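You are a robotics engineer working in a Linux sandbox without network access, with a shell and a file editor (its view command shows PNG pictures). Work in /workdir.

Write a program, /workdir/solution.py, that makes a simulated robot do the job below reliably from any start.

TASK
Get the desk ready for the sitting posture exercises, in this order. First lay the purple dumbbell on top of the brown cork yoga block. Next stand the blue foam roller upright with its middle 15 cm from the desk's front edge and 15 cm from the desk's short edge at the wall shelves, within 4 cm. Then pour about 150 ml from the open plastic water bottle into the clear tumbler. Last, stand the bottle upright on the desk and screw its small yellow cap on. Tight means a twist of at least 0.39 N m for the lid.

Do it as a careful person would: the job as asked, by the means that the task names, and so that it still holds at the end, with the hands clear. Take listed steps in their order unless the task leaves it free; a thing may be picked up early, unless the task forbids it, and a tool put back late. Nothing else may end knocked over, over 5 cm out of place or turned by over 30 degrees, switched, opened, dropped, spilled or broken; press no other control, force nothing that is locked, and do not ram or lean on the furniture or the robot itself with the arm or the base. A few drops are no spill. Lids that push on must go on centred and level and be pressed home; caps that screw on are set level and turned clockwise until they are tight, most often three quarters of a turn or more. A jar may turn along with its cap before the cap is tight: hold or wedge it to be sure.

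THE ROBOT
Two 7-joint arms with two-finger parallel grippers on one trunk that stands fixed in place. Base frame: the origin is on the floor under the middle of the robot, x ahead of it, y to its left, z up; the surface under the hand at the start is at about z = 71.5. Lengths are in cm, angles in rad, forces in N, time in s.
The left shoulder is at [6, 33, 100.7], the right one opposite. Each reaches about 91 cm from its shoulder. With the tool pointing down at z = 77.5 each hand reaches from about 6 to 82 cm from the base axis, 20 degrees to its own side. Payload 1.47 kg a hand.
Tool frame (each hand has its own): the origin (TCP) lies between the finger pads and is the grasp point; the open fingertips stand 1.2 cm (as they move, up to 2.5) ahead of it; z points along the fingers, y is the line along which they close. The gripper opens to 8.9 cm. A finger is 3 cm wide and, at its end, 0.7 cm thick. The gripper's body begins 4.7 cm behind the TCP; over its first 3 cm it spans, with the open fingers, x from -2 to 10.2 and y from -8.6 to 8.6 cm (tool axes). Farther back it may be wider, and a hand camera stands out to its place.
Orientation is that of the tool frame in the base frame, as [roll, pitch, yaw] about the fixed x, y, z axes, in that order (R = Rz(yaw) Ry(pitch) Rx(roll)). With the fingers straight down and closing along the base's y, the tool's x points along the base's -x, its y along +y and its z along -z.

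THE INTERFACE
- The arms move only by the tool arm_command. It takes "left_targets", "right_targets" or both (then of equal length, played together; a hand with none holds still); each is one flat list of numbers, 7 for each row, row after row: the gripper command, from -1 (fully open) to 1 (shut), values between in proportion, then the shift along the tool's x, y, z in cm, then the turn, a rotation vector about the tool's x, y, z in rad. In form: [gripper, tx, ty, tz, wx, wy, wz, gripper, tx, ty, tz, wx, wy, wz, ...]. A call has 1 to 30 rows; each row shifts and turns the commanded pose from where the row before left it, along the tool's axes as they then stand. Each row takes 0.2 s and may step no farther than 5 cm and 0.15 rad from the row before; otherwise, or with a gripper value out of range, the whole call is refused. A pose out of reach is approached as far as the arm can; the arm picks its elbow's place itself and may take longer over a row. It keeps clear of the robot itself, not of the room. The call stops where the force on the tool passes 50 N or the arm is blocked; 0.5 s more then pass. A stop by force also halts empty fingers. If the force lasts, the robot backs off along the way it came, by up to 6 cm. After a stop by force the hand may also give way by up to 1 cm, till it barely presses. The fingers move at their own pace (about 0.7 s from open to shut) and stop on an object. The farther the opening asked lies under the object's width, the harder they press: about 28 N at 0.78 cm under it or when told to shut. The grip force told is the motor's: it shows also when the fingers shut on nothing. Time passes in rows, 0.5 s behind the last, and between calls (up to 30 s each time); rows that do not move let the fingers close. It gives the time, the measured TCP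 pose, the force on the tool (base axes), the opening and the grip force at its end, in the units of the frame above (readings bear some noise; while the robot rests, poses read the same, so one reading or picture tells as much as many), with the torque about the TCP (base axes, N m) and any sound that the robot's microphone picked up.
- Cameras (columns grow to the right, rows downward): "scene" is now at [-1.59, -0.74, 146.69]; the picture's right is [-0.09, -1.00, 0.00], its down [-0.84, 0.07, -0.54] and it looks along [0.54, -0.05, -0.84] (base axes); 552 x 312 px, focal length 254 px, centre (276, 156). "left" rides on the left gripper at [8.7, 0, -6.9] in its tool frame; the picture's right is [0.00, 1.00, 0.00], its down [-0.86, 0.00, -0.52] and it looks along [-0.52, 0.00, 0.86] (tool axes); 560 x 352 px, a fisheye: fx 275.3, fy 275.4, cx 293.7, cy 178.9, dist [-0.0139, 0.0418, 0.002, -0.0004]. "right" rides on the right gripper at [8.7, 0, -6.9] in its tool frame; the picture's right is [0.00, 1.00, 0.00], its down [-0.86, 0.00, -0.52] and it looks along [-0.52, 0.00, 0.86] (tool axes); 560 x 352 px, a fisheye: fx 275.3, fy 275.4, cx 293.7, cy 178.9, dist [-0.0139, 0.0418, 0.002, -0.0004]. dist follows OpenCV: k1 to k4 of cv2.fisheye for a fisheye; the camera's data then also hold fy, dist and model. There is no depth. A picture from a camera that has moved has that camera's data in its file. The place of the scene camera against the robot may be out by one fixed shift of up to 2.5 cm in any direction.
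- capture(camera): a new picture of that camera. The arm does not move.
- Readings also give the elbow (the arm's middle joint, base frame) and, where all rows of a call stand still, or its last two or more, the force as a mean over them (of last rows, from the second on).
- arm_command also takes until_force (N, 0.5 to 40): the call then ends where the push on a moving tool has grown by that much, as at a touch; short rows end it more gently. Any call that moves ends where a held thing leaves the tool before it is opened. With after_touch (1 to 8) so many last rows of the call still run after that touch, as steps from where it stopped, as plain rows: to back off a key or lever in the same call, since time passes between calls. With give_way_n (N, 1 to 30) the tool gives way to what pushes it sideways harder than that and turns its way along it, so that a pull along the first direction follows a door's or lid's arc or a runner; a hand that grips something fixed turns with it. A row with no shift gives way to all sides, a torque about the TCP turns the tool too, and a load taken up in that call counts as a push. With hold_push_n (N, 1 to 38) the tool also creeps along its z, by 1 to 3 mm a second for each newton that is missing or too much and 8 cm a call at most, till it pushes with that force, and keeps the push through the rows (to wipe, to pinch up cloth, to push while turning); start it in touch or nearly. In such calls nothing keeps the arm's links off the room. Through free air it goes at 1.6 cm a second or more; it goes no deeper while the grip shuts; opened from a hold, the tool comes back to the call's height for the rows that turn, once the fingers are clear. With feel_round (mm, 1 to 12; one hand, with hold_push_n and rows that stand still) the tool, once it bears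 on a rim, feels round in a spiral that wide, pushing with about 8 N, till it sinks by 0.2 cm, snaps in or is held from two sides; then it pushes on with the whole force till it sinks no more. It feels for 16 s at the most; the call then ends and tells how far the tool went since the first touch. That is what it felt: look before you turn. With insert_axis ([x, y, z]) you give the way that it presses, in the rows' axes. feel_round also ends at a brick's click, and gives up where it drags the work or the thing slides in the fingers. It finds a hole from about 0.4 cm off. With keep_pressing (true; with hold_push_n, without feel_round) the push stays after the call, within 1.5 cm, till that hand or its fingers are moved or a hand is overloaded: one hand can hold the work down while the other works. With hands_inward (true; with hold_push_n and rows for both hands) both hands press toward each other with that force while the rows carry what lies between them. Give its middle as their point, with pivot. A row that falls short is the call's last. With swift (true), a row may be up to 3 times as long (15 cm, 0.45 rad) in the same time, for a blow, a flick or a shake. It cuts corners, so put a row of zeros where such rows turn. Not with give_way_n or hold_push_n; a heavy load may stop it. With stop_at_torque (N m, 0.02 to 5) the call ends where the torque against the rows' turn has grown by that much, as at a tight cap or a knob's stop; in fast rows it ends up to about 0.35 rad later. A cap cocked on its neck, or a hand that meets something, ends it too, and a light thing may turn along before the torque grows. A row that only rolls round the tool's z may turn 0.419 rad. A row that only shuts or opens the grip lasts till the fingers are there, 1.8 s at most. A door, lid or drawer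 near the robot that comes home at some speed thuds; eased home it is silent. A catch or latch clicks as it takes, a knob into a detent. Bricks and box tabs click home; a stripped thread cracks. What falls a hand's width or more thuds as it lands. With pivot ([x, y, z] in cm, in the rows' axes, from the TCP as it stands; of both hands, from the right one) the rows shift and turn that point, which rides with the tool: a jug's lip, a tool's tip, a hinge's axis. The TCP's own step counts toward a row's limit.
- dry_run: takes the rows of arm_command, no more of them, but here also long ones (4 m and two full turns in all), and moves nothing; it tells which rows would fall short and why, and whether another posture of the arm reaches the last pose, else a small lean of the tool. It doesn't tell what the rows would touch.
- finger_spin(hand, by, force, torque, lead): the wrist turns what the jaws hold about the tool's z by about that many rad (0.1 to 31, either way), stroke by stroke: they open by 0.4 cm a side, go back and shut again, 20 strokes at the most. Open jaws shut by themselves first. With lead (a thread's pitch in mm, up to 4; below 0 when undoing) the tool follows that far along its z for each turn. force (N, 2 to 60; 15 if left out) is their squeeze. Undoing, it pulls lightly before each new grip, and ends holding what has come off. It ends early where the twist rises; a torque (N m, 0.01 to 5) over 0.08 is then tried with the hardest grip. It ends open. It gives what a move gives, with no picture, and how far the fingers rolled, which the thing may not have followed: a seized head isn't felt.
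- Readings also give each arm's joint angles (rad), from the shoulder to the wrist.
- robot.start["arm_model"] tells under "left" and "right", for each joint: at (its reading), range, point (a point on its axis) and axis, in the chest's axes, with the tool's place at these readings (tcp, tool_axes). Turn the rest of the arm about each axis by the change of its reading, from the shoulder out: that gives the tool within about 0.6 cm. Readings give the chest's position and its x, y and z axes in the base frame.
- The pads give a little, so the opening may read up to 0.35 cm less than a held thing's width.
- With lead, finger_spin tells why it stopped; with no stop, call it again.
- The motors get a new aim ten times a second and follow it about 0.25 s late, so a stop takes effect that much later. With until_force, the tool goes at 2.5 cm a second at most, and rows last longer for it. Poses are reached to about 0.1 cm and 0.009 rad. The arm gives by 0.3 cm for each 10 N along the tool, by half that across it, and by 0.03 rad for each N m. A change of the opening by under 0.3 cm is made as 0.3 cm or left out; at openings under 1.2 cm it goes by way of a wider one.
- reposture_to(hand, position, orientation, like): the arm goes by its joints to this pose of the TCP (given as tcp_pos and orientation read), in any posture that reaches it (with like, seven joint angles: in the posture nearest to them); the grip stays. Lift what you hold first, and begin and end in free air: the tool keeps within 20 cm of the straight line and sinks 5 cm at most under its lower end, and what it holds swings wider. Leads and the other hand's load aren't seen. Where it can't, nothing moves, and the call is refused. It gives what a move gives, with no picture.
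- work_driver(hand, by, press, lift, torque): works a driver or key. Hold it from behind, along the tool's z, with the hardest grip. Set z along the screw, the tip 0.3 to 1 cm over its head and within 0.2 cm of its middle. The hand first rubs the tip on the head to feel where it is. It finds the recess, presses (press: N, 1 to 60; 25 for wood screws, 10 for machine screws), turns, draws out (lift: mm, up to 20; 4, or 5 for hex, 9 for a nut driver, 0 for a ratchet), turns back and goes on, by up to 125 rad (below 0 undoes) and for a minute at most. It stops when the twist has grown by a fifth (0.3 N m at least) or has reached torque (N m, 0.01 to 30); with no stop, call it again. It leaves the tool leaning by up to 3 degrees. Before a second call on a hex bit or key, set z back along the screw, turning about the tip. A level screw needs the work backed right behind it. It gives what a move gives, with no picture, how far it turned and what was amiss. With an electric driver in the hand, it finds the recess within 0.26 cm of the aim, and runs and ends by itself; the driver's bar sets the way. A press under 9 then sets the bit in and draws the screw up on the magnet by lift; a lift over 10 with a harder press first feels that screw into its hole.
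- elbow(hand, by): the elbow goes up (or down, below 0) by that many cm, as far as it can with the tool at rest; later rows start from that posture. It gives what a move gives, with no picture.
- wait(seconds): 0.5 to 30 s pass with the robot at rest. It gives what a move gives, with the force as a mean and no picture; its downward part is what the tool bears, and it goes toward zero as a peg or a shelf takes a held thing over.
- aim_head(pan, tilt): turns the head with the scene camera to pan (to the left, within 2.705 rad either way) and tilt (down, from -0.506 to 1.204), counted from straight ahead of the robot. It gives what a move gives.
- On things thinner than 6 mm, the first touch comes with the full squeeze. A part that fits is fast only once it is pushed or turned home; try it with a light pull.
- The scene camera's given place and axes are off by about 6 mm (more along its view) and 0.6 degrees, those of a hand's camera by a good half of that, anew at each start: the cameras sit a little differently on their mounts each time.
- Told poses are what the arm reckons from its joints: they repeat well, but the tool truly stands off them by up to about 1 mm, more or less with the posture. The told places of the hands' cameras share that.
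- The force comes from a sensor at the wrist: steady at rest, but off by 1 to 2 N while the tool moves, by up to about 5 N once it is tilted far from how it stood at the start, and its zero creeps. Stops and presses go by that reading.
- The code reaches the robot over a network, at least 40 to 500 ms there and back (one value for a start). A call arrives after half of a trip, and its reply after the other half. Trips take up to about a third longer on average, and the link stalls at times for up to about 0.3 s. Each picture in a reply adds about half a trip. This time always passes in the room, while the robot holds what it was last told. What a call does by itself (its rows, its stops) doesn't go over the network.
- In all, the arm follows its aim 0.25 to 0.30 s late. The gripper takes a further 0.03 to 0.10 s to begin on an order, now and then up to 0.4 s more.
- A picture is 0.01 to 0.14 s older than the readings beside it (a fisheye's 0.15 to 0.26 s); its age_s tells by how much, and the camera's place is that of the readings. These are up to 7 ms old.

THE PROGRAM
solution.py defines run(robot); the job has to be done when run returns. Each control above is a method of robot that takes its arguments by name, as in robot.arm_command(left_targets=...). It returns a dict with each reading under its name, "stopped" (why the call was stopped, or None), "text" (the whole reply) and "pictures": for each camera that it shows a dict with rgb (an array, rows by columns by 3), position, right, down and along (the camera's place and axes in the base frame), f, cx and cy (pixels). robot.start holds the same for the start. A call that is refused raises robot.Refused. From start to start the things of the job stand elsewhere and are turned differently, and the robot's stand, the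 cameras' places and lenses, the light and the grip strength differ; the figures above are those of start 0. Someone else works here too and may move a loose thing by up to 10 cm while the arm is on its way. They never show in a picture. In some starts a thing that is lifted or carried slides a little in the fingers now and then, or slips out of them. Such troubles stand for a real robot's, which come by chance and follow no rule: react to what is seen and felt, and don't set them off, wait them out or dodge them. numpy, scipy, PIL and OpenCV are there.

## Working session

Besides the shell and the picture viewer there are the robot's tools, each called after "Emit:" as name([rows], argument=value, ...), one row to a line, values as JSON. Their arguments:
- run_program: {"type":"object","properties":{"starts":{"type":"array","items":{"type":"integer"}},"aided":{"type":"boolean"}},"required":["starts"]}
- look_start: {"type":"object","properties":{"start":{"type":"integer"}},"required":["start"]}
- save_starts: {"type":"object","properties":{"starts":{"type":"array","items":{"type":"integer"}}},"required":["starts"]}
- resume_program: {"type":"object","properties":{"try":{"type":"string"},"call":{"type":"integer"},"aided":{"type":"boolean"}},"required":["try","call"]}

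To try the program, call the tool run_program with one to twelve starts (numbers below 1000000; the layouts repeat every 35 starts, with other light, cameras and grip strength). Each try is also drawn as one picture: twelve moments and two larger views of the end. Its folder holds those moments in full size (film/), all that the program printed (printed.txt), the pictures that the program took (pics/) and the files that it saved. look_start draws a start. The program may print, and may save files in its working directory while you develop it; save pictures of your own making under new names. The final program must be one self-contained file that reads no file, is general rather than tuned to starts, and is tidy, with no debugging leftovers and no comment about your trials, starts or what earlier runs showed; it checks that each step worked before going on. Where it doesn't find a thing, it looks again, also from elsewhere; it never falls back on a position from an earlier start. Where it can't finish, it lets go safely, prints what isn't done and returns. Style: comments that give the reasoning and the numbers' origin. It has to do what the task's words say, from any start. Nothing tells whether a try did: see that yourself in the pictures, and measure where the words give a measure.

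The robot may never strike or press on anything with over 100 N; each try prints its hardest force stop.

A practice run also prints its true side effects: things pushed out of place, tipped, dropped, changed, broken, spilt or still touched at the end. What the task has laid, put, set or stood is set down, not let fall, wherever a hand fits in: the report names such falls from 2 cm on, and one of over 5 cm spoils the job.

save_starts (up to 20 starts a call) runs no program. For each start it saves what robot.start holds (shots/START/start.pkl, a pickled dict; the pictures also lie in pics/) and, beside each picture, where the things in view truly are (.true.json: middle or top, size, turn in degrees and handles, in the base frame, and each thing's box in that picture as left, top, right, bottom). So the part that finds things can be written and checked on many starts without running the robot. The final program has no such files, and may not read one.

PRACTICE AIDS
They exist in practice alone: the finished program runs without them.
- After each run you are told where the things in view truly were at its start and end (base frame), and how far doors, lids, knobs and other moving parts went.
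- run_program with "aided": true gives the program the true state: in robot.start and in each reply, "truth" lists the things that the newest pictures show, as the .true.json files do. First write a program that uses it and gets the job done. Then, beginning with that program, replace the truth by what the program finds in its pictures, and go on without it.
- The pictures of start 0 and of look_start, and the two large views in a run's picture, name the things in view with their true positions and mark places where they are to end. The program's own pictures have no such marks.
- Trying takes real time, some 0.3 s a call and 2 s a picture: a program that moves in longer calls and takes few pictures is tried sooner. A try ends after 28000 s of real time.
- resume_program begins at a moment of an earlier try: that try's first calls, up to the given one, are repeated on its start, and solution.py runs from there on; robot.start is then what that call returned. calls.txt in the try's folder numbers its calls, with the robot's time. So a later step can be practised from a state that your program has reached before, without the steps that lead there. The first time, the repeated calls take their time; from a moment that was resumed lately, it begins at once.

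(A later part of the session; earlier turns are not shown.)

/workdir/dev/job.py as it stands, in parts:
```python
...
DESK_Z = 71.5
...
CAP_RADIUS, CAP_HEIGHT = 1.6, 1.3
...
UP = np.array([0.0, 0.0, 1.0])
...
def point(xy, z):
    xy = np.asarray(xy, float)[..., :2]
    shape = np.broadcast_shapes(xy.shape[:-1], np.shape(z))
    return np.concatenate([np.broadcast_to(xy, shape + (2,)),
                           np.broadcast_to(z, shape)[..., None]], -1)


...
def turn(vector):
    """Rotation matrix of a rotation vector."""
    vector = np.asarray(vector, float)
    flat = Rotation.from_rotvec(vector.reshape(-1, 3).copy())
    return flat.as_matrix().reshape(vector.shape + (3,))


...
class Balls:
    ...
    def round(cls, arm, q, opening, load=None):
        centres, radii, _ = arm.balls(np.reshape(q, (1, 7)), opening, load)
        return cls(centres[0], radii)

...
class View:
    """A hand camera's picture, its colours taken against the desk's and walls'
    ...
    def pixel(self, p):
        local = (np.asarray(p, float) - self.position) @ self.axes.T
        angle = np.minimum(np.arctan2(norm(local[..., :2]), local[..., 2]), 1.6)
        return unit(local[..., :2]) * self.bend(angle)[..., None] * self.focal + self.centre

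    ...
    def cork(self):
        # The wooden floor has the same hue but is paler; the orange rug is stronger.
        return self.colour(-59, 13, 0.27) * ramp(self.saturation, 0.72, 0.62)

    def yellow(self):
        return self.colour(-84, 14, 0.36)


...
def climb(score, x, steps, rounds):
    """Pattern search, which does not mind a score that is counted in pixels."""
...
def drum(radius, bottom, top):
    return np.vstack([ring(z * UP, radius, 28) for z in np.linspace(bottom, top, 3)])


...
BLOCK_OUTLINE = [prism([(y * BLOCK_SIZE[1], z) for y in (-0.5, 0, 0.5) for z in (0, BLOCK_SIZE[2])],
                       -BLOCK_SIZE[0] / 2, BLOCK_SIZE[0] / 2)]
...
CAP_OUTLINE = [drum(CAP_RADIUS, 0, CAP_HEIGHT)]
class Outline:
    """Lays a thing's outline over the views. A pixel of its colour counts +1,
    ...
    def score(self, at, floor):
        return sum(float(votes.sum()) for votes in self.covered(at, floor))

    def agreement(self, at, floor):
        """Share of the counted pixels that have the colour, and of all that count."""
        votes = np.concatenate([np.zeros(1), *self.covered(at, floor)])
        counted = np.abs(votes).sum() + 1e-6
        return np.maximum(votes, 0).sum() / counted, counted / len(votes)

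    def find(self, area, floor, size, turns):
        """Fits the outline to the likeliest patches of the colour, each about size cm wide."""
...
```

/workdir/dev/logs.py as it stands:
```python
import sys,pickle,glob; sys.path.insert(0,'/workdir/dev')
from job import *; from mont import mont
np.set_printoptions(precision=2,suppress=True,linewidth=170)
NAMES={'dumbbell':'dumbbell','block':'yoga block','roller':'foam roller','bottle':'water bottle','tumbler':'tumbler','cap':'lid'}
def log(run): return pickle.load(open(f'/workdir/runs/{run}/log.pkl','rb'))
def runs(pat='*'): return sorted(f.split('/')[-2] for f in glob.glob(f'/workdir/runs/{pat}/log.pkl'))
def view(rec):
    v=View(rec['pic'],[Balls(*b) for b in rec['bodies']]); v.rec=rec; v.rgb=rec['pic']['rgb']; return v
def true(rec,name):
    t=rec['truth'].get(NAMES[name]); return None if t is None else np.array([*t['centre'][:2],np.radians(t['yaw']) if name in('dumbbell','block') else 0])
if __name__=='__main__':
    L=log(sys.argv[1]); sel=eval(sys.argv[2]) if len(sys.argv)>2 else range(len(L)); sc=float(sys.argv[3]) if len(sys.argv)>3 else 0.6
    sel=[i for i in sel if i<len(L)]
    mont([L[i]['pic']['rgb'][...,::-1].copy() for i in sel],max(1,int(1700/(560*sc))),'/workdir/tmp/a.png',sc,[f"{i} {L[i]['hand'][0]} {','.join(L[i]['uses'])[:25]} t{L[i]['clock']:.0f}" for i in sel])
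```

```bash
cd /workdir; cat runs/015_start0/printed.txt | head -30; sed -n 35,75p runs/015_start0/calls.txt | cut -c1-260; python3 dev/logs.py 015_start0 "range(0,30)" 0.6
```

```text
[9] NOT FOUND cap [0, 1, 2, 3]
[9] no truth cap
[9] == lay_dumbbell
[13] NOT FOUND cap [4]
[27] prepared LayDumbbell left cost 4.8 gap 1.7 [ 0.22 -0.47  0.14  2.1   0.05  5.54 -4.38  0.  ]
[31] WRONG dumbbell [7] [12.17  3.87 34.9 ]
   [34] arm_command stopped in row 5 (left hand): the force on the tool changed by as much as was asked; the c
lay_dumbbell: stopped in row 5 (left hand): the force on the tool changed by as much as was asked; the commanded pose now lies on the row's line, as far along as the tool got; trying again
[53] NOT FOUND cap [8, 9, 10, 11]
[70] prepared LayDumbbell left cost 2.6 gap 2.5 [ 0.45 -0.35 -0.03  1.82 -0.04  8.79 -0.03  0.21]
[79] took dumbbell width 2.88 unloaded 0.44
[82] weight 10.38 width 2.88
   [91] arm_command stopped in row 15 (left hand): the force on the tool changed by as much as was asked; the 
[91] lowered to 0.55
[96] == stand_roller
[111] prepared StandRoller left cost 1.1 gap 2.5 [-0.27 -0.41 -0.03 -0.36  1.47  0.03  0.  ]
[112] NOT FOUND roller [17]
[121] took roller width 1.73 unloaded 0.25
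[123] weight 6.22 width 1.73
   [128] arm_command stopped in row 3 (left hand): the force on the tool changed by as much as was asked; the c
[128] lowered to 2.61
[132] MOVED roller [38.72 30.09  0.  ] [39.9 22.5  0. ]
[132] NOT FOUND roller [19]
stand_roller: the roller is off its place; trying again
[155] NOT FOUND block [20, 21, 22, 23]
[155] NOT FOUND cap [20, 21, 22, 23]
[169] prepared StandRoller left cost 0.5 gap 2.5 [ 1.75  0.1   0.06 -0.67 -0.23 -0.01  0.02]
[179] took roller width 1.94 unloaded 0.16
[181] weight 6.2 width 1.91
   [186] arm_command stopped in row 12 (left hand): the force on the tool changed by as much as was asked; the 
35 64.2 s reposture_to
36 65.7 s reposture_to
37 67.8 s reposture_to
38 69.6 s reposture_to
39 69.7 s capture
40 70.5 s arm_command
41 70.6 s capture
42 72.6 s arm_command
43 72.7 s capture
44 73.6 s arm_command
45 76.6 s arm_command
46 77.7 s wait
47 78.9 s arm_command
48 80.7 s arm_command
49 81.8 s wait
50 87.2 s arm_command
51 87.3 s capture
52 91.0 s arm_command
53 92.2 s arm_command
54 96.0 s arm_command
55 96.1 s capture
56 102.8 s reposture_to
57 104.4 s reposture_to
58 106.3 s reposture_to
59 108.7 s reposture_to
60 111.4 s reposture_to
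61 112.2 s arm_command
62 112.3 s capture
63 114.0 s arm_command
64 114.1 s capture
65 115.0 s arm_command
66 118.4 s arm_command
67 119.5 s wait
68 120.7 s arm_command
69 122.2 s arm_command
70 123.3 s wait
71 126.5 s arm_command
72 127.6 s arm_command
73 128.8 s arm_command
74 132.5 s arm_command
75 132.6 s capture
```

View /workdir/tmp/a.png

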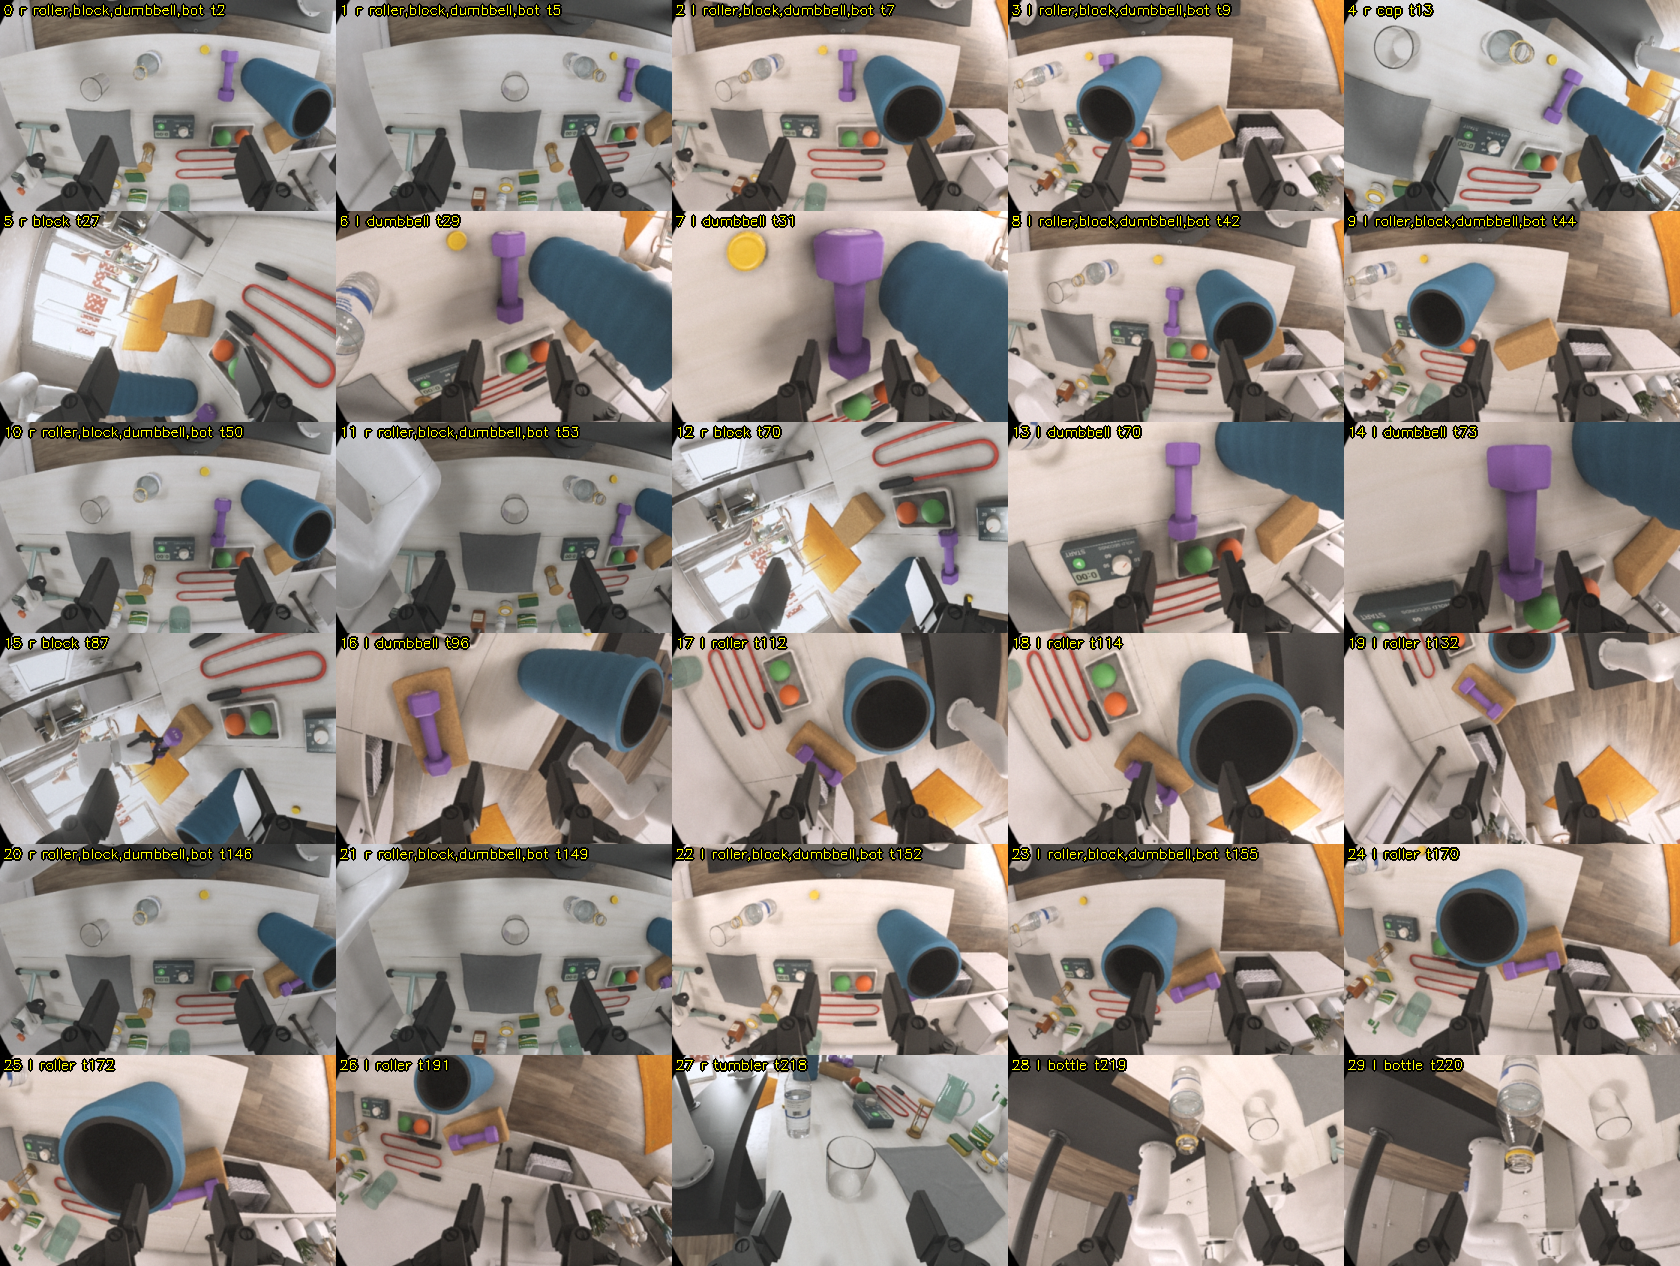

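```bash
cd /workdir/dev; python3 - <<'E'
from logs import *
L=log('015_start0')
for r in L[:27]:
    t=r['truth']
    print(r['i'],round(r['clock'],1),r['hand'][0],r['poses']['left'][0],*[(k,t[NAMES[k]]['centre'],t[NAMES[k]].get('yaw')) for k in('dumbbell','roller') if NAMES[k] in t])
print(L[19]['truth']['foam roller'])
E
ls ../runs/015_start0/film; ls ../runs/015_start0/pics | head -50
```

```text
0 2.3 r [ 37.04  12.69 115.58] ('dumbbell', [37.0, 3.0, 74.1], 0.0) ('roller', [37.0, 15.0, 86.5], -90.0)
1 4.8 r [ 37.03  12.69 115.58] ('dumbbell', [37.0, 3.0, 74.1], 0.0) ('roller', [37.0, 15.0, 86.5], -90.0)
2 6.8 l [ 31.93   3.34 117.78] ('dumbbell', [37.0, 3.0, 74.1], 0.0) ('roller', [37.0, 15.0, 86.5], -90.0)
3 9.4 l [ 31.91  29.46 117.68] ('dumbbell', [37.0, 3.0, 74.1], 0.0) ('roller', [37.0, 15.0, 86.5], -90.0)
4 13.2 r [ 31.91  29.44 117.7 ] ('dumbbell', [37.0, 3.0, 74.1], 0.0) ('roller', [37.0, 15.0, 86.5], -90.0)
5 27.4 r [33.86 -5.97 92.95] ('dumbbell', [37.0, 3.0, 74.1], 0.0) ('roller', [37.0, 15.0, 86.5], -90.0)
6 28.7 l [33.86 -5.98 92.94] ('dumbbell', [37.0, 3.0, 74.1], 0.0) ('roller', [37.0, 15.0, 86.5], -90.0)
7 30.8 l [36.31 -0.42 80.91] ('dumbbell', [37.0, 3.0, 74.1], 0.0) ('roller', [37.0, 15.0, 86.5], -90.0)
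8 41.5 l [ 31.92   4.05 117.74] ('dumbbell', [46.1, 1.2, 74.1], -1.0) ('roller', [37.0, 15.0, 86.5], -90.0)
9 44.0 l [ 31.87  30.04 117.74] ('dumbbell', [46.1, 1.2, 74.1], -1.0) ('roller', [37.0, 15.0, 86.5], -90.0)
10 50.5 r [ 31.87  30.02 117.73] ('dumbbell', [46.1, 1.2, 74.1], -1.0) ('roller', [37.0, 15.0, 86.5], -90.0)
11 53.3 r [ 31.86  30.01 117.73] ('dumbbell', [46.1, 1.2, 74.1], -1.0) ('roller', [37.0, 15.0, 86.5], -90.0)
12 69.6 r [46.57 -5.4  92.93] ('dumbbell', [46.1, 1.2, 74.1], -1.0) ('roller', [37.0, 15.0, 86.5], -90.0)
13 70.5 l [46.57 -5.39 92.92] ('dumbbell', [46.1, 1.2, 74.1], -1.0) ('roller', [37.0, 15.0, 86.5], -90.0)
14 72.6 l [46.31 -1.22 80.9 ] ('dumbbell', [46.1, 1.2, 74.1], -1.0) ('roller', [37.0, 15.0, 86.5], -90.0)
15 87.2 r [58.96 35.89 86.27] ('dumbbell', [58.4, 35.4, 84.6], 116.0) ('roller', [37.0, 15.0, 86.5], -90.0)
16 96.0 l [ 53.23  27.06 104.46] ('dumbbell', [58.6, 35.5, 81.6], 116.0) ('roller', [37.0, 15.0, 86.5], -90.0)
17 112.2 l [ 42.81  13.59 115.02] ('dumbbell', [58.6, 35.5, 81.6], 116.0) ('roller', [37.0, 15.0, 86.5], -90.0)
18 114.0 l [ 42.81  13.43 106.97] ('dumbbell', [58.6, 35.5, 81.6], 116.0) ('roller', [37.0, 15.0, 86.5], -90.0)
19 132.5 l [ 43.34  33.12 128.7 ] ('dumbbell', [58.6, 35.5, 81.6], 116.0) ('roller', [39.9, 22.5, 86.5], -70.0)
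20 145.9 r [ 43.32  33.17 128.64] ('dumbbell', [58.6, 35.5, 81.6], 116.0) ('roller', [39.9, 22.5, 86.5], -70.0)
21 148.7 r [ 43.34  33.15 128.64] ('dumbbell', [58.6, 35.5, 81.6], 116.0) ('roller', [39.9, 22.5, 86.5], -70.0)
22 152.3 l [ 32.02   5.96 117.61] ('dumbbell', [58.6, 35.5, 81.6], 116.0) ('roller', [39.9, 22.5, 86.5], -70.0)
23 154.8 l [ 32.07  32.11 117.79] ('dumbbell', [58.6, 35.5, 81.6], 116.0) ('roller', [39.9, 22.5, 86.5], -70.0)
24 170.1 l [ 38.84  28.67 115.04] ('dumbbell', [58.6, 35.5, 81.6], 116.0) ('roller', [39.9, 22.5, 86.5], -70.0)
25 171.8 l [ 38.82  28.71 106.92] ('dumbbell', [58.6, 35.5, 81.6], 116.0) ('roller', [39.9, 22.5, 86.5], -70.0)
26 191.4 l [ 42.96  45.78 125.34] ('dumbbell', [58.6, 35.5, 81.6], 116.0) ('roller', [38.7, 30.5, 86.5], -66.0)
{'name': 'foam roller', 'centre': [39.9, 22.5, 86.5], 'size': [13.8, 13.8, 30.0], 'yaw': -70.0, 'tilt': 0, 'foot_top_z': [71.5, 101.5]}
00_0s.png
01_19s.png
02_31s.png
03_51s.png
04_74s.png
05_92s.png
06_109s.png
07_129s.png
08_155s.png
09_186s.png
10_220s.png
11_249s.png
000_left.json
000_left.png
000_right.json
000_right.png
000_scene.json
000_scene.png
002_right.json
002_right.png
004_right.json
004_right.png
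007_left.json
007_left.png
009_left.json
009_left.png
012_right.json
012_right.png
020_right.json
020_right.png
022_left.json
022_left.png
025_left.json
025_left.png
032_left.json
032_left.png
035_left.json
035_left.png
038_right.json
038_right.png
040_right.json
040_right.png
049_right.json
049_right.png
051_left.json
051_left.png
053_left.json
053_left.png
064_right.json
064_right.png
069_left.json
069_left.png
078_left.json
078_left.png
080_left.json
080_left.png
094_left.json
094_left.png
103_right.json
103_right.png
105_right.json
105_right.png
```

View /workdir/runs/015_start0/film.png

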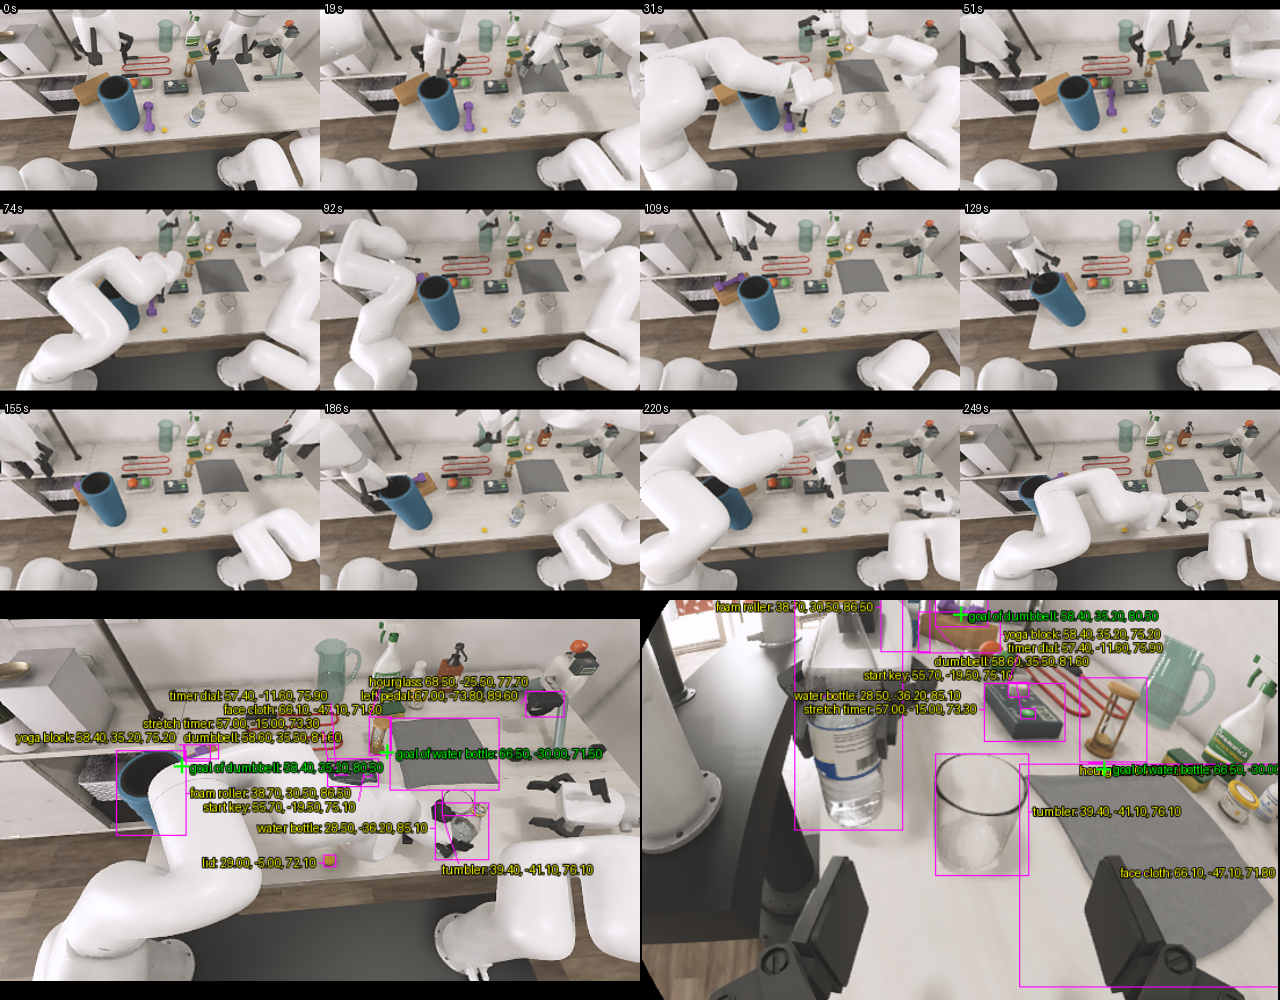

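```bash
cd /workdir/dev; cat dbg.py; python3 pt.py '015*' all; python3 logs.py 015_start3 "range(0,30)" 0.6
```

```text
import numpy as np, pickle, time
np.set_printoptions(precision=2,suppress=True,linewidth=170)
def truth(r,name):
    for t in r.get('truth',[]):
        if t['name']==name: return t
import json,cv2
def loadpic(f):
    d=json.load(open(f[:-4]+'.json')); d['rgb']=cv2.imread(f)[...,::-1].copy(); return d
def sideview(v,xy,z0,z1,hw,res=0.03):
    d=np.array([xy[0],xy[1],0.])-v.position; d[2]=0; d/=np.linalg.norm(d); r=np.array([d[1],-d[0],0])
    Z,U=np.meshgrid(np.arange(z1,z0,-res),np.arange(-hw,hw,res),indexing='ij')
    P=np.array([xy[0],xy[1],71.5])+U[...,None]*r+Z[...,None]*np.array([0,0,1.])
    uv=v.pixel(P).astype(np.float32); im=cv2.remap(v.rgb[...,::-1].copy(),uv[...,0],uv[...,1],cv2.INTER_CUBIC)
    for z in range(int(z0),int(z1)+1):
        y=int((z1-z)/res); cv2.line(im,(0,y),(14,y),(0,0,255),1); cv2.putText(im,str(z),(14,y+4),0,0.4,(0,0,255),1)
    for u in range(-int(hw),int(hw)+1):
        x=int((u+hw)/res)
        for z in range(int(z0),int(z1)+1): cv2.circle(im,(x,int((z1-z)/res)),1,(0,0,255),-1)
    return im
def topview(v,z,xy,hw,res=0.03):
    X,Y=np.meshgrid(np.arange(hw,-hw,-res),np.arange(hw,-hw,-res),indexing='ij')
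    uv=v.pixel(np.stack([X+xy[0],Y+xy[1],np.full_like(X,z)],-1)).astype(np.float32)
    im=cv2.remap(v.rgb[...,::-1].copy(),uv[...,0],uv[...,1],cv2.INTER_CUBIC)
    for a in range(-int(hw),int(hw)+1):
        for b in range(-int(hw),int(hw)+1): cv2.circle(im,(int((hw-a)/res),int((hw-b)/res)),1,(0,0,255),-1)
    return im
('block', 'lay_du l') 2 none 1 med 0.69 max 0.69 yaw 1.3 q  t 0.0
       015_start0 8 None None
('block', 'lay_du r') 7 none 1 med 1.14 max 2.16 yaw 3.9 q  t 0.0
       015_start0 10 None None
       015_start3 4 [-0.52  2.    0.58] None
       015_start3 7 [-0.56  2.09  0.44] None
('block', 'stand_ l') 2 none 2 q  t 0.0
       015_start0 22 None None
       015_start0 23 None None
('block', 'stand_ r') 2 none 0 med 1.86 max 2.65 yaw 18.1 q  t 0.0
       015_start0 21 [  0.68   2.57 -18.11] None
('block', 'survey') 2 none 0 med 0.53 max 0.66 yaw 1.6 q  t 0.3
('bottle', 'lay_du l') 2 none 0 med 0.25 max 0.38 yaw 0.0 q [0.16 0.16 0.17] t 0.0
('bottle', 'lay_du r') 2 none 0 med 0.18 max 0.21 yaw 0.0 q [0.1  0.11 0.13] t 0.0
('bottle', 'pour l') 2 none 0 med 0.66 max 0.77 yaw 0.0 q [0.18 0.23 0.42] t 0.0
('bottle', 'pour r') 2 none 0 med 0.57 max 0.70 yaw 0.0 q [0.27 0.3  0.43] t 0.0
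('bottle', 'stand_ l') 2 none 0 med 0.22 max 0.27 yaw 0.0 q [0.08 0.08 0.11] t 0.0
('bottle', 'stand_ r') 2 none 0 med 0.25 max 0.35 yaw 0.0 q [0.15 0.15 0.16] t 0.0
('bottle', 'survey') 2 none 0 med 0.18 max 0.19 yaw 0.0 q [0.14 0.15 0.18] t 0.3
('cap', 'lay_du l') 2 none 1 med 0.12 max 0.12 yaw 0.0 q  t 0.0
       015_start0 9 None None
('cap', 'lay_du r') 3 none 3 q  t 0.0
       015_start0 4 None None
       015_start0 10 None None
       015_start0 11 None None
('cap', 'stand_ l') 2 none 2 q  t 0.0
       015_start0 22 None None
       015_start0 23 None None
('cap', 'stand_ r') 2 none 1 med 0.32 max 0.32 yaw 0.0 q  t 0.0
       015_start0 21 None None
('cap', 'survey') 2 none 2 q  t 0.1
       015_start0 3 None None
       015_start3 3 None None
('corner', 'survey') 2 none 0 med 0.22 max 0.30 yaw 0.0 q  t 0.1
('dumbbell', 'lay_du l') 10 none 2 med 0.39 max 12.70 yaw 37.2 q  t 0.1
       015_start0 7 [12.03  4.09 37.19] None
       015_start0 9 None None
       015_start3 6 None None
('dumbbell', 'lay_du r') 2 none 0 med 0.27 max 0.32 yaw 0.4 q  t 0.0
('dumbbell', 'stand_ l') 2 none 1 med 0.21 max 0.21 yaw 0.6 q  t 0.1
       015_start0 22 None None
('dumbbell', 'stand_ r') 2 none 0 med 1.73 max 2.46 yaw 21.7 q  t 0.0
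       015_start0 21 [  1.58   1.89 -21.7 ] None
('dumbbell', 'survey') 2 none 0 med 0.17 max 0.21 yaw 0.9 q  t 0.1
('roller', 'lay_du l') 2 none 0 med 0.12 max 0.13 yaw 0.0 q  t 0.0
('roller', 'lay_du r') 2 none 0 med 0.94 max 1.35 yaw 0.0 q  t 0.0
       015_start0 11 [-0.4   1.29  0.  ] None
('roller', 'stand_ l') 11 none 3 med 0.20 max 0.23 yaw 0.0 q  t 0.0
       015_start0 17 None None
       015_start0 19 None None
       015_start3 11 None None
('roller', 'stand_ r') 2 none 0 med 1.14 max 1.26 yaw 0.0 q  t 0.0
       015_start0 20 [-0.14  1.    0.  ] None
       015_start0 21 [-0.46  1.17  0.  ] None
('roller', 'survey') 2 none 0 med 0.14 max 0.18 yaw 0.0 q  t 0.0
('tumbler', 'lay_du l') 2 none 1 med 0.30 max 0.30 yaw 0.0 q [0.6 0.6 0.6] t 0.0
       015_start0 9 None 0.03
('tumbler', 'lay_du r') 2 none 0 med 0.31 max 0.37 yaw 0.0 q [0.7  0.71 0.78] t 0.0
('tumbler', 'pour l') 4 none 0 med 0.15 max 0.16 yaw 0.0 q [0.76 0.77 0.82] t 0.0
('tumbler', 'pour r') 4 none 0 med 0.33 max 0.35 yaw 0.0 q [0.75 0.77 0.84] t 0.0
('tumbler', 'stand_ l') 2 none 0 med 0.59 max 0.77 yaw 0.0 q [0.1  0.15 0.33] t 0.0
('tumbler', 'stand_ r') 2 none 0 med 0.30 max 0.37 yaw 0.0 q [0.76 0.77 0.81] t 0.0
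('tumbler', 'survey') 2 none 0 med 0.35 max 0.39 yaw 0.0 q [0.85 0.85 0.87] t 0.4
```

View /workdir/tmp/a.png

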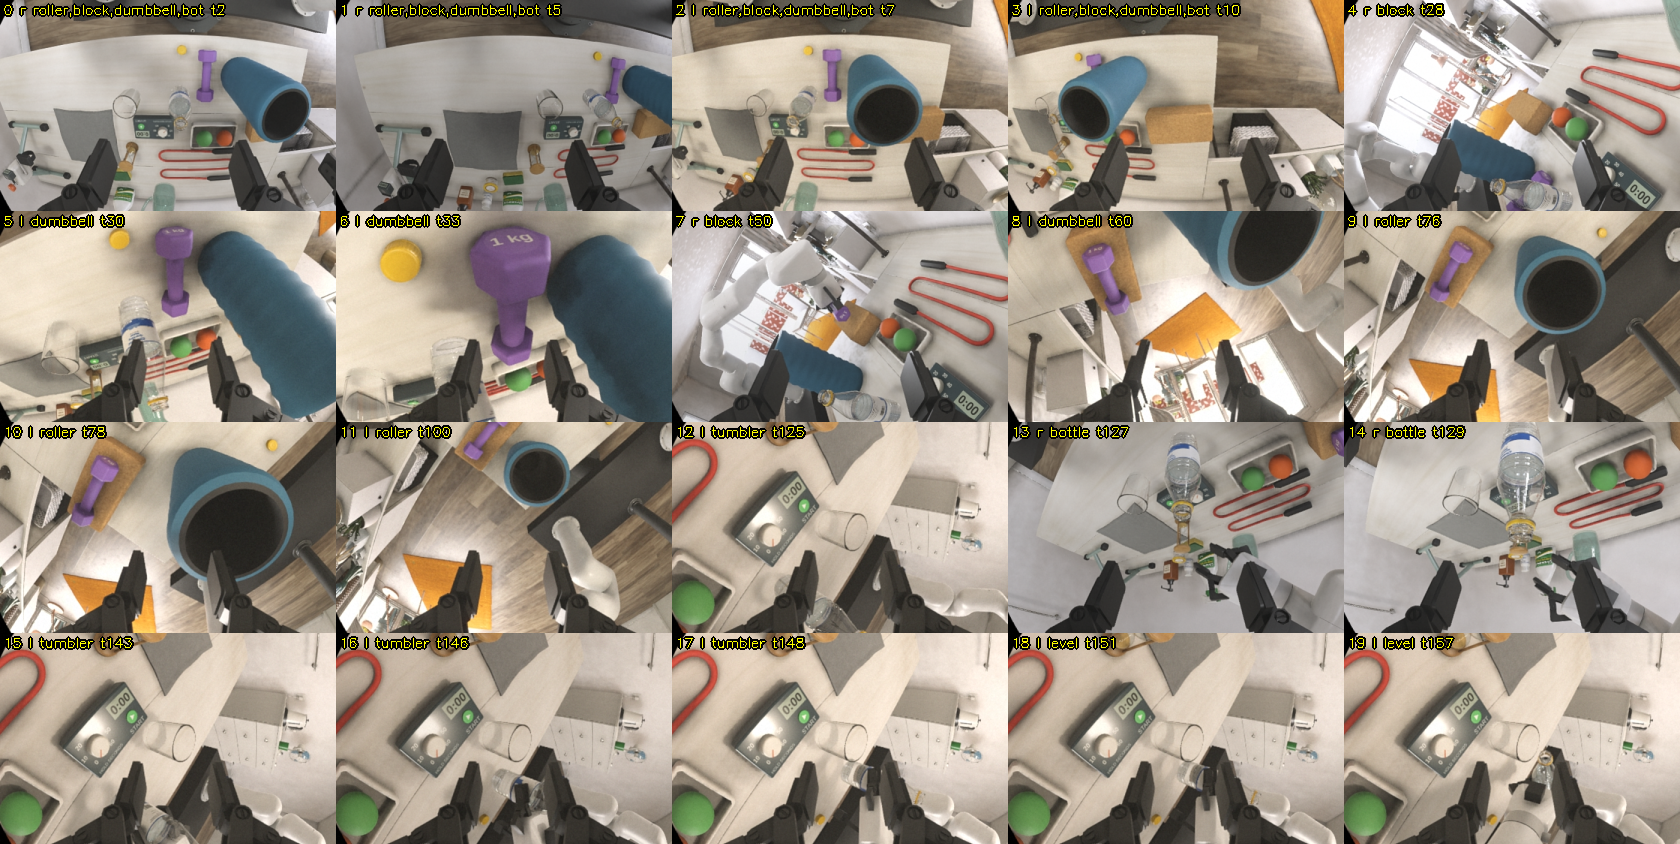

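```bash
cd /workdir/dev; cat > t10.py <<'E'
from logs import *
for run in runs('01[45]*'):
    L=log(run); V=[view(x) for x in L[:4]]
    tr=next(true(x,'cap') for x in L if true(x,'cap') is not None)
    for v in V:
        px=v.pixel(point(tr,DESK_Z+0.9)); i,j=int(px[1]),int(px[0])
        if 0<=i<352 and 0<=j<560:
            o=Outline([v],View.yellow,CAP_OUTLINE); at,sc=climb(lambda a:o.score(a,DESK_Z),tr,(.4,.4,0),5)
            print(run,v.rec['i'],'hue %.0f sat %.2f light %.2f'%(v.hue[i,j],v.saturation[i,j],v.light[i,j]),at-tr,round(sc),np.round(o.agreement(at,DESK_Z),2))
    o=Outline(V,View.yellow,CAP_OUTLINE); at,sc=climb(lambda a:o.score(a,DESK_Z),tr,(.4,.4,0),5); print('  all',at-tr,sc,o.agreement(at,DESK_Z),Outline(V,View.yellow,[drum(2*CAP_RADIUS,0,CAP_HEIGHT)]).agreement(at,DESK_Z))
    print(o.find((np.array([24.5,-80]),np.array([59,40])),DESK_Z,3,False))
for run,ids in (('015_start3',(3,4,7,8)),('015_start0',(3,5,12,15,16))):
    L=log(run)
    for k in ids:
        v=view(L[k]); b=true(L[k],'block'); m=np.zeros(v.light.shape,np.uint8)
        cv2.fillConvexPoly(m,cv2.convexHull(np.int32(v.pixel(BLOCK_OUTLINE[0]@turn(b[2]*UP).T+point(b,DESK_Z)))),1)
        c=v.cork()>0.5; ins=c&(cv2.erode(m,np.ones((5,5)))>0); out=c&(cv2.dilate(m,np.ones((5,5)))==0)
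        for nm,s in(('in',ins),('out',out)):
            if s.any(): print(run,k,nm,s.sum(),'hue',np.percentile(v.hue[s],[5,50,95]),'sat',np.percentile(v.saturation[s],[5,50,95]),'light',np.percentile(v.light[s],[5,50,95]))
E
python3 t10.py
```

```text
014_start0 0 hue -83 sat 1.04 light 1.10 [-0.35 -0.1   0.  ] 78 [0.72 0.91]
014_start0 1 hue -82 sat 0.86 light 1.14 [-0.05  0.    0.  ] 117 [0.75 0.91]
014_start0 2 hue -83 sat 1.00 light 1.15 [0.12 0.   0.  ] 72 [0.7  0.92]
014_start0 3 hue -83 sat 1.05 light 1.13 [-0.4  0.2  0. ] 125 [0.77 0.93]
  all [-0.32  0.15  0.  ] 378.2567443847656 (np.float64(0.7265897806314745), np.float64(0.928446043006916)) (np.float64(0.19777972085303916), np.float64(0.9770681774574086))
(0, None)
014_start3 0 hue -83 sat 1.17 light 1.14 [ 0.05 -0.2   0.  ] 101 [0.76 0.91]
014_start3 1 hue -83 sat 0.90 light 1.13 [0.   0.35 0.  ] 116 [0.76 0.92]
014_start3 2 hue -82 sat 1.02 light 1.14 [-0.1  0.7  0. ] 81 [0.74 0.91]
014_start3 3 hue -81 sat 0.84 light 1.20 [ 0.  -0.1  0. ] 151 [0.82 0.94]
  all [ 0.05 -0.03  0.  ] 423.7429885864258 (np.float64(0.7534296097686863), np.float64(0.9340973271189599)) (np.float64(0.20838329391850238), np.float64(0.9777297742902641))
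(0, None)
015_start0 0 hue -83 sat 1.03 light 1.13 [-0.52 -0.02  0.  ] 132 [0.79 0.91]
015_start0 1 hue -83 sat 1.02 light 1.10 [-0.4 -0.4  0. ] 75 [0.71 0.91]
015_start0 2 hue -82 sat 0.84 light 1.15 [-0.1 -0.2  0. ] 117 [0.76 0.92]
015_start0 3 hue -83 sat 0.97 light 1.14 [-0.12  0.05  0.  ] 80 [0.72 0.9 ]
  all [-0.3  0.   0. ] 383.72100830078125 (np.float64(0.7296569047932315), np.float64(0.9200686446289932)) (np.float64(0.1977319282776462), np.float64(0.9752414456128476))
(0, None)
015_start3 0 hue -81 sat 0.83 light 1.18 [ 0.05 -0.35  0.  ] 148 [0.82 0.94]
015_start3 1 hue -83 sat 1.15 light 1.11 [ 0.08 -0.35  0.  ] 109 [0.77 0.93]
015_start3 2 hue -82 sat 0.85 light 1.13 [-0.1  0.   0. ] 117 [0.76 0.92]
015_start3 3 hue -82 sat 1.03 light 1.10 [-0.1   0.83  0.  ] 81 [0.72 0.92]
  all [ 0.05 -0.1   0.  ] 423.8488998413086 (np.float64(0.7491876288170195), np.float64(0.9428618197283312)) (np.float64(0.20718956662489196), np.float64(0.9802731212455504))
(0, None)
015_start3 3 in 6427 hue [-62.08 -59.82 -56.25] sat [0.34 0.39 0.41] light [0.71 0.89 0.94]
015_start3 3 out 622 hue [-69.69 -58.81 -49.58] sat [0.3  0.42 0.66] light [0.5  0.7  0.87]
015_start3 4 in 3115 hue [-61.56 -59.39 -53.67] sat [0.34 0.37 0.41] light [0.59 0.87 0.91]
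015_start3 4 out 684 hue [-71.56 -64.32 -54.98] sat [0.31 0.46 0.65] light [0.67 1.05 1.17]
015_start3 7 in 2650 hue [-59.91 -57.25 -53.38] sat [0.33 0.38 0.42] light [0.57 0.71 0.84]
015_start3 7 out 607 hue [-71.53 -64.2  -54.3 ] sat [0.3  0.46 0.64] light [0.67 1.05 1.17]
015_start3 8 in 8025 hue [-59.88 -56.93 -51.93] sat [0.33 0.37 0.42] light [0.65 0.81 0.97]
015_start3 8 out 1030 hue [-70.3  -58.89 -49.48] sat [0.31 0.48 0.65] light [0.8  1.13 1.3 ]
015_start0 3 in 5787 hue [-61.48 -59.54 -56.87] sat [0.36 0.39 0.41] light [0.72 0.91 0.95]
015_start0 3 out 632 hue [-69.46 -58.78 -49.24] sat [0.3  0.42 0.64] light [0.57 0.77 0.9 ]
015_start0 5 in 4278 hue [-60.83 -58.72 -53.86] sat [0.35 0.39 0.42] light [0.64 0.9  0.93]
015_start0 5 out 1266 hue [-71.86 -68.73 -52.55] sat [0.32 0.54 0.64] light [0.86 1.17 1.21]
015_start0 12 in 4344 hue [-61.18 -59.11 -54.06] sat [0.37 0.4  0.43] light [0.63 0.89 0.93]
015_start0 12 out 1251 hue [-71.82 -68.   -52.4 ] sat [0.31 0.53 0.64] light [0.79 1.13 1.17]
015_start0 15 in 3304 hue [-59.24 -56.55 -52.89] sat [0.36 0.4  0.44] light [0.6  0.77 0.87]
015_start0 15 out 1161 hue [-71.8  -65.66 -50.07] sat [0.31 0.52 0.64] light [0.54 1.08 1.17]
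015_start0 16 in 8674 hue [-60.37 -57.   -51.99] sat [0.33 0.37 0.4 ] light [0.61 0.81 0.94]
015_start0 16 out 397 hue [-65.35 -57.69 -48.96] sat [0.3  0.5  0.66] light [0.43 0.87 1.12]
```

```bash
cd /workdir/dev; cat > t10.py <<'E'
from logs import *
ims=[]
for run,k in (('015_start0',0),('015_start0',2),('015_start0',3),('015_start0',7),('015_start3',6),('015_start3',3)):
    L=log(run); v=view(L[k]); tr=next(true(x,'cap') for x in L if true(x,'cap') is not None)
    o=Outline([v],View.yellow,CAP_OUTLINE); at,sc=climb(lambda a:o.score(a,DESK_Z),tr,(.4,.4,0),5)
    px=v.pixel(CAP_OUTLINE[0]+point(at,DESK_Z)); c=px.mean(0).astype(int); r=int(np.ptp(px[:,0])*0.9); s=280/(2*r)
    def crop(a): return cv2.resize(a[c[1]-r:c[1]+r,c[0]-r:c[0]+r],(280,280),interpolation=cv2.INTER_NEAREST)
    a=crop(v.rgb[...,::-1].copy()); b=cv2.cvtColor(np.uint8(crop(v.yellow())*255),cv2.COLOR_GRAY2BGR)
    h=cv2.convexHull(np.int32((px-c+r+0.5)*s))
    for im in(a,b): cv2.polylines(im,[h],True,(0,0,255),1)
    ims.append(np.vstack([a,b]))
cv2.imwrite('/workdir/tmp/a.png',np.hstack(ims)); print([x['truth']['lid'] for x in L if 'lid' in x['truth']][0])
E
python3 t10.py
```

```text
{'name': 'lid', 'centre': [29.0, -10.0, 72.1], 'size': [3.2, 3.2, 1.3], 'yaw': -90.0, 'tilt': 0, 'foot_top_z': [71.5, 72.8]}
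```

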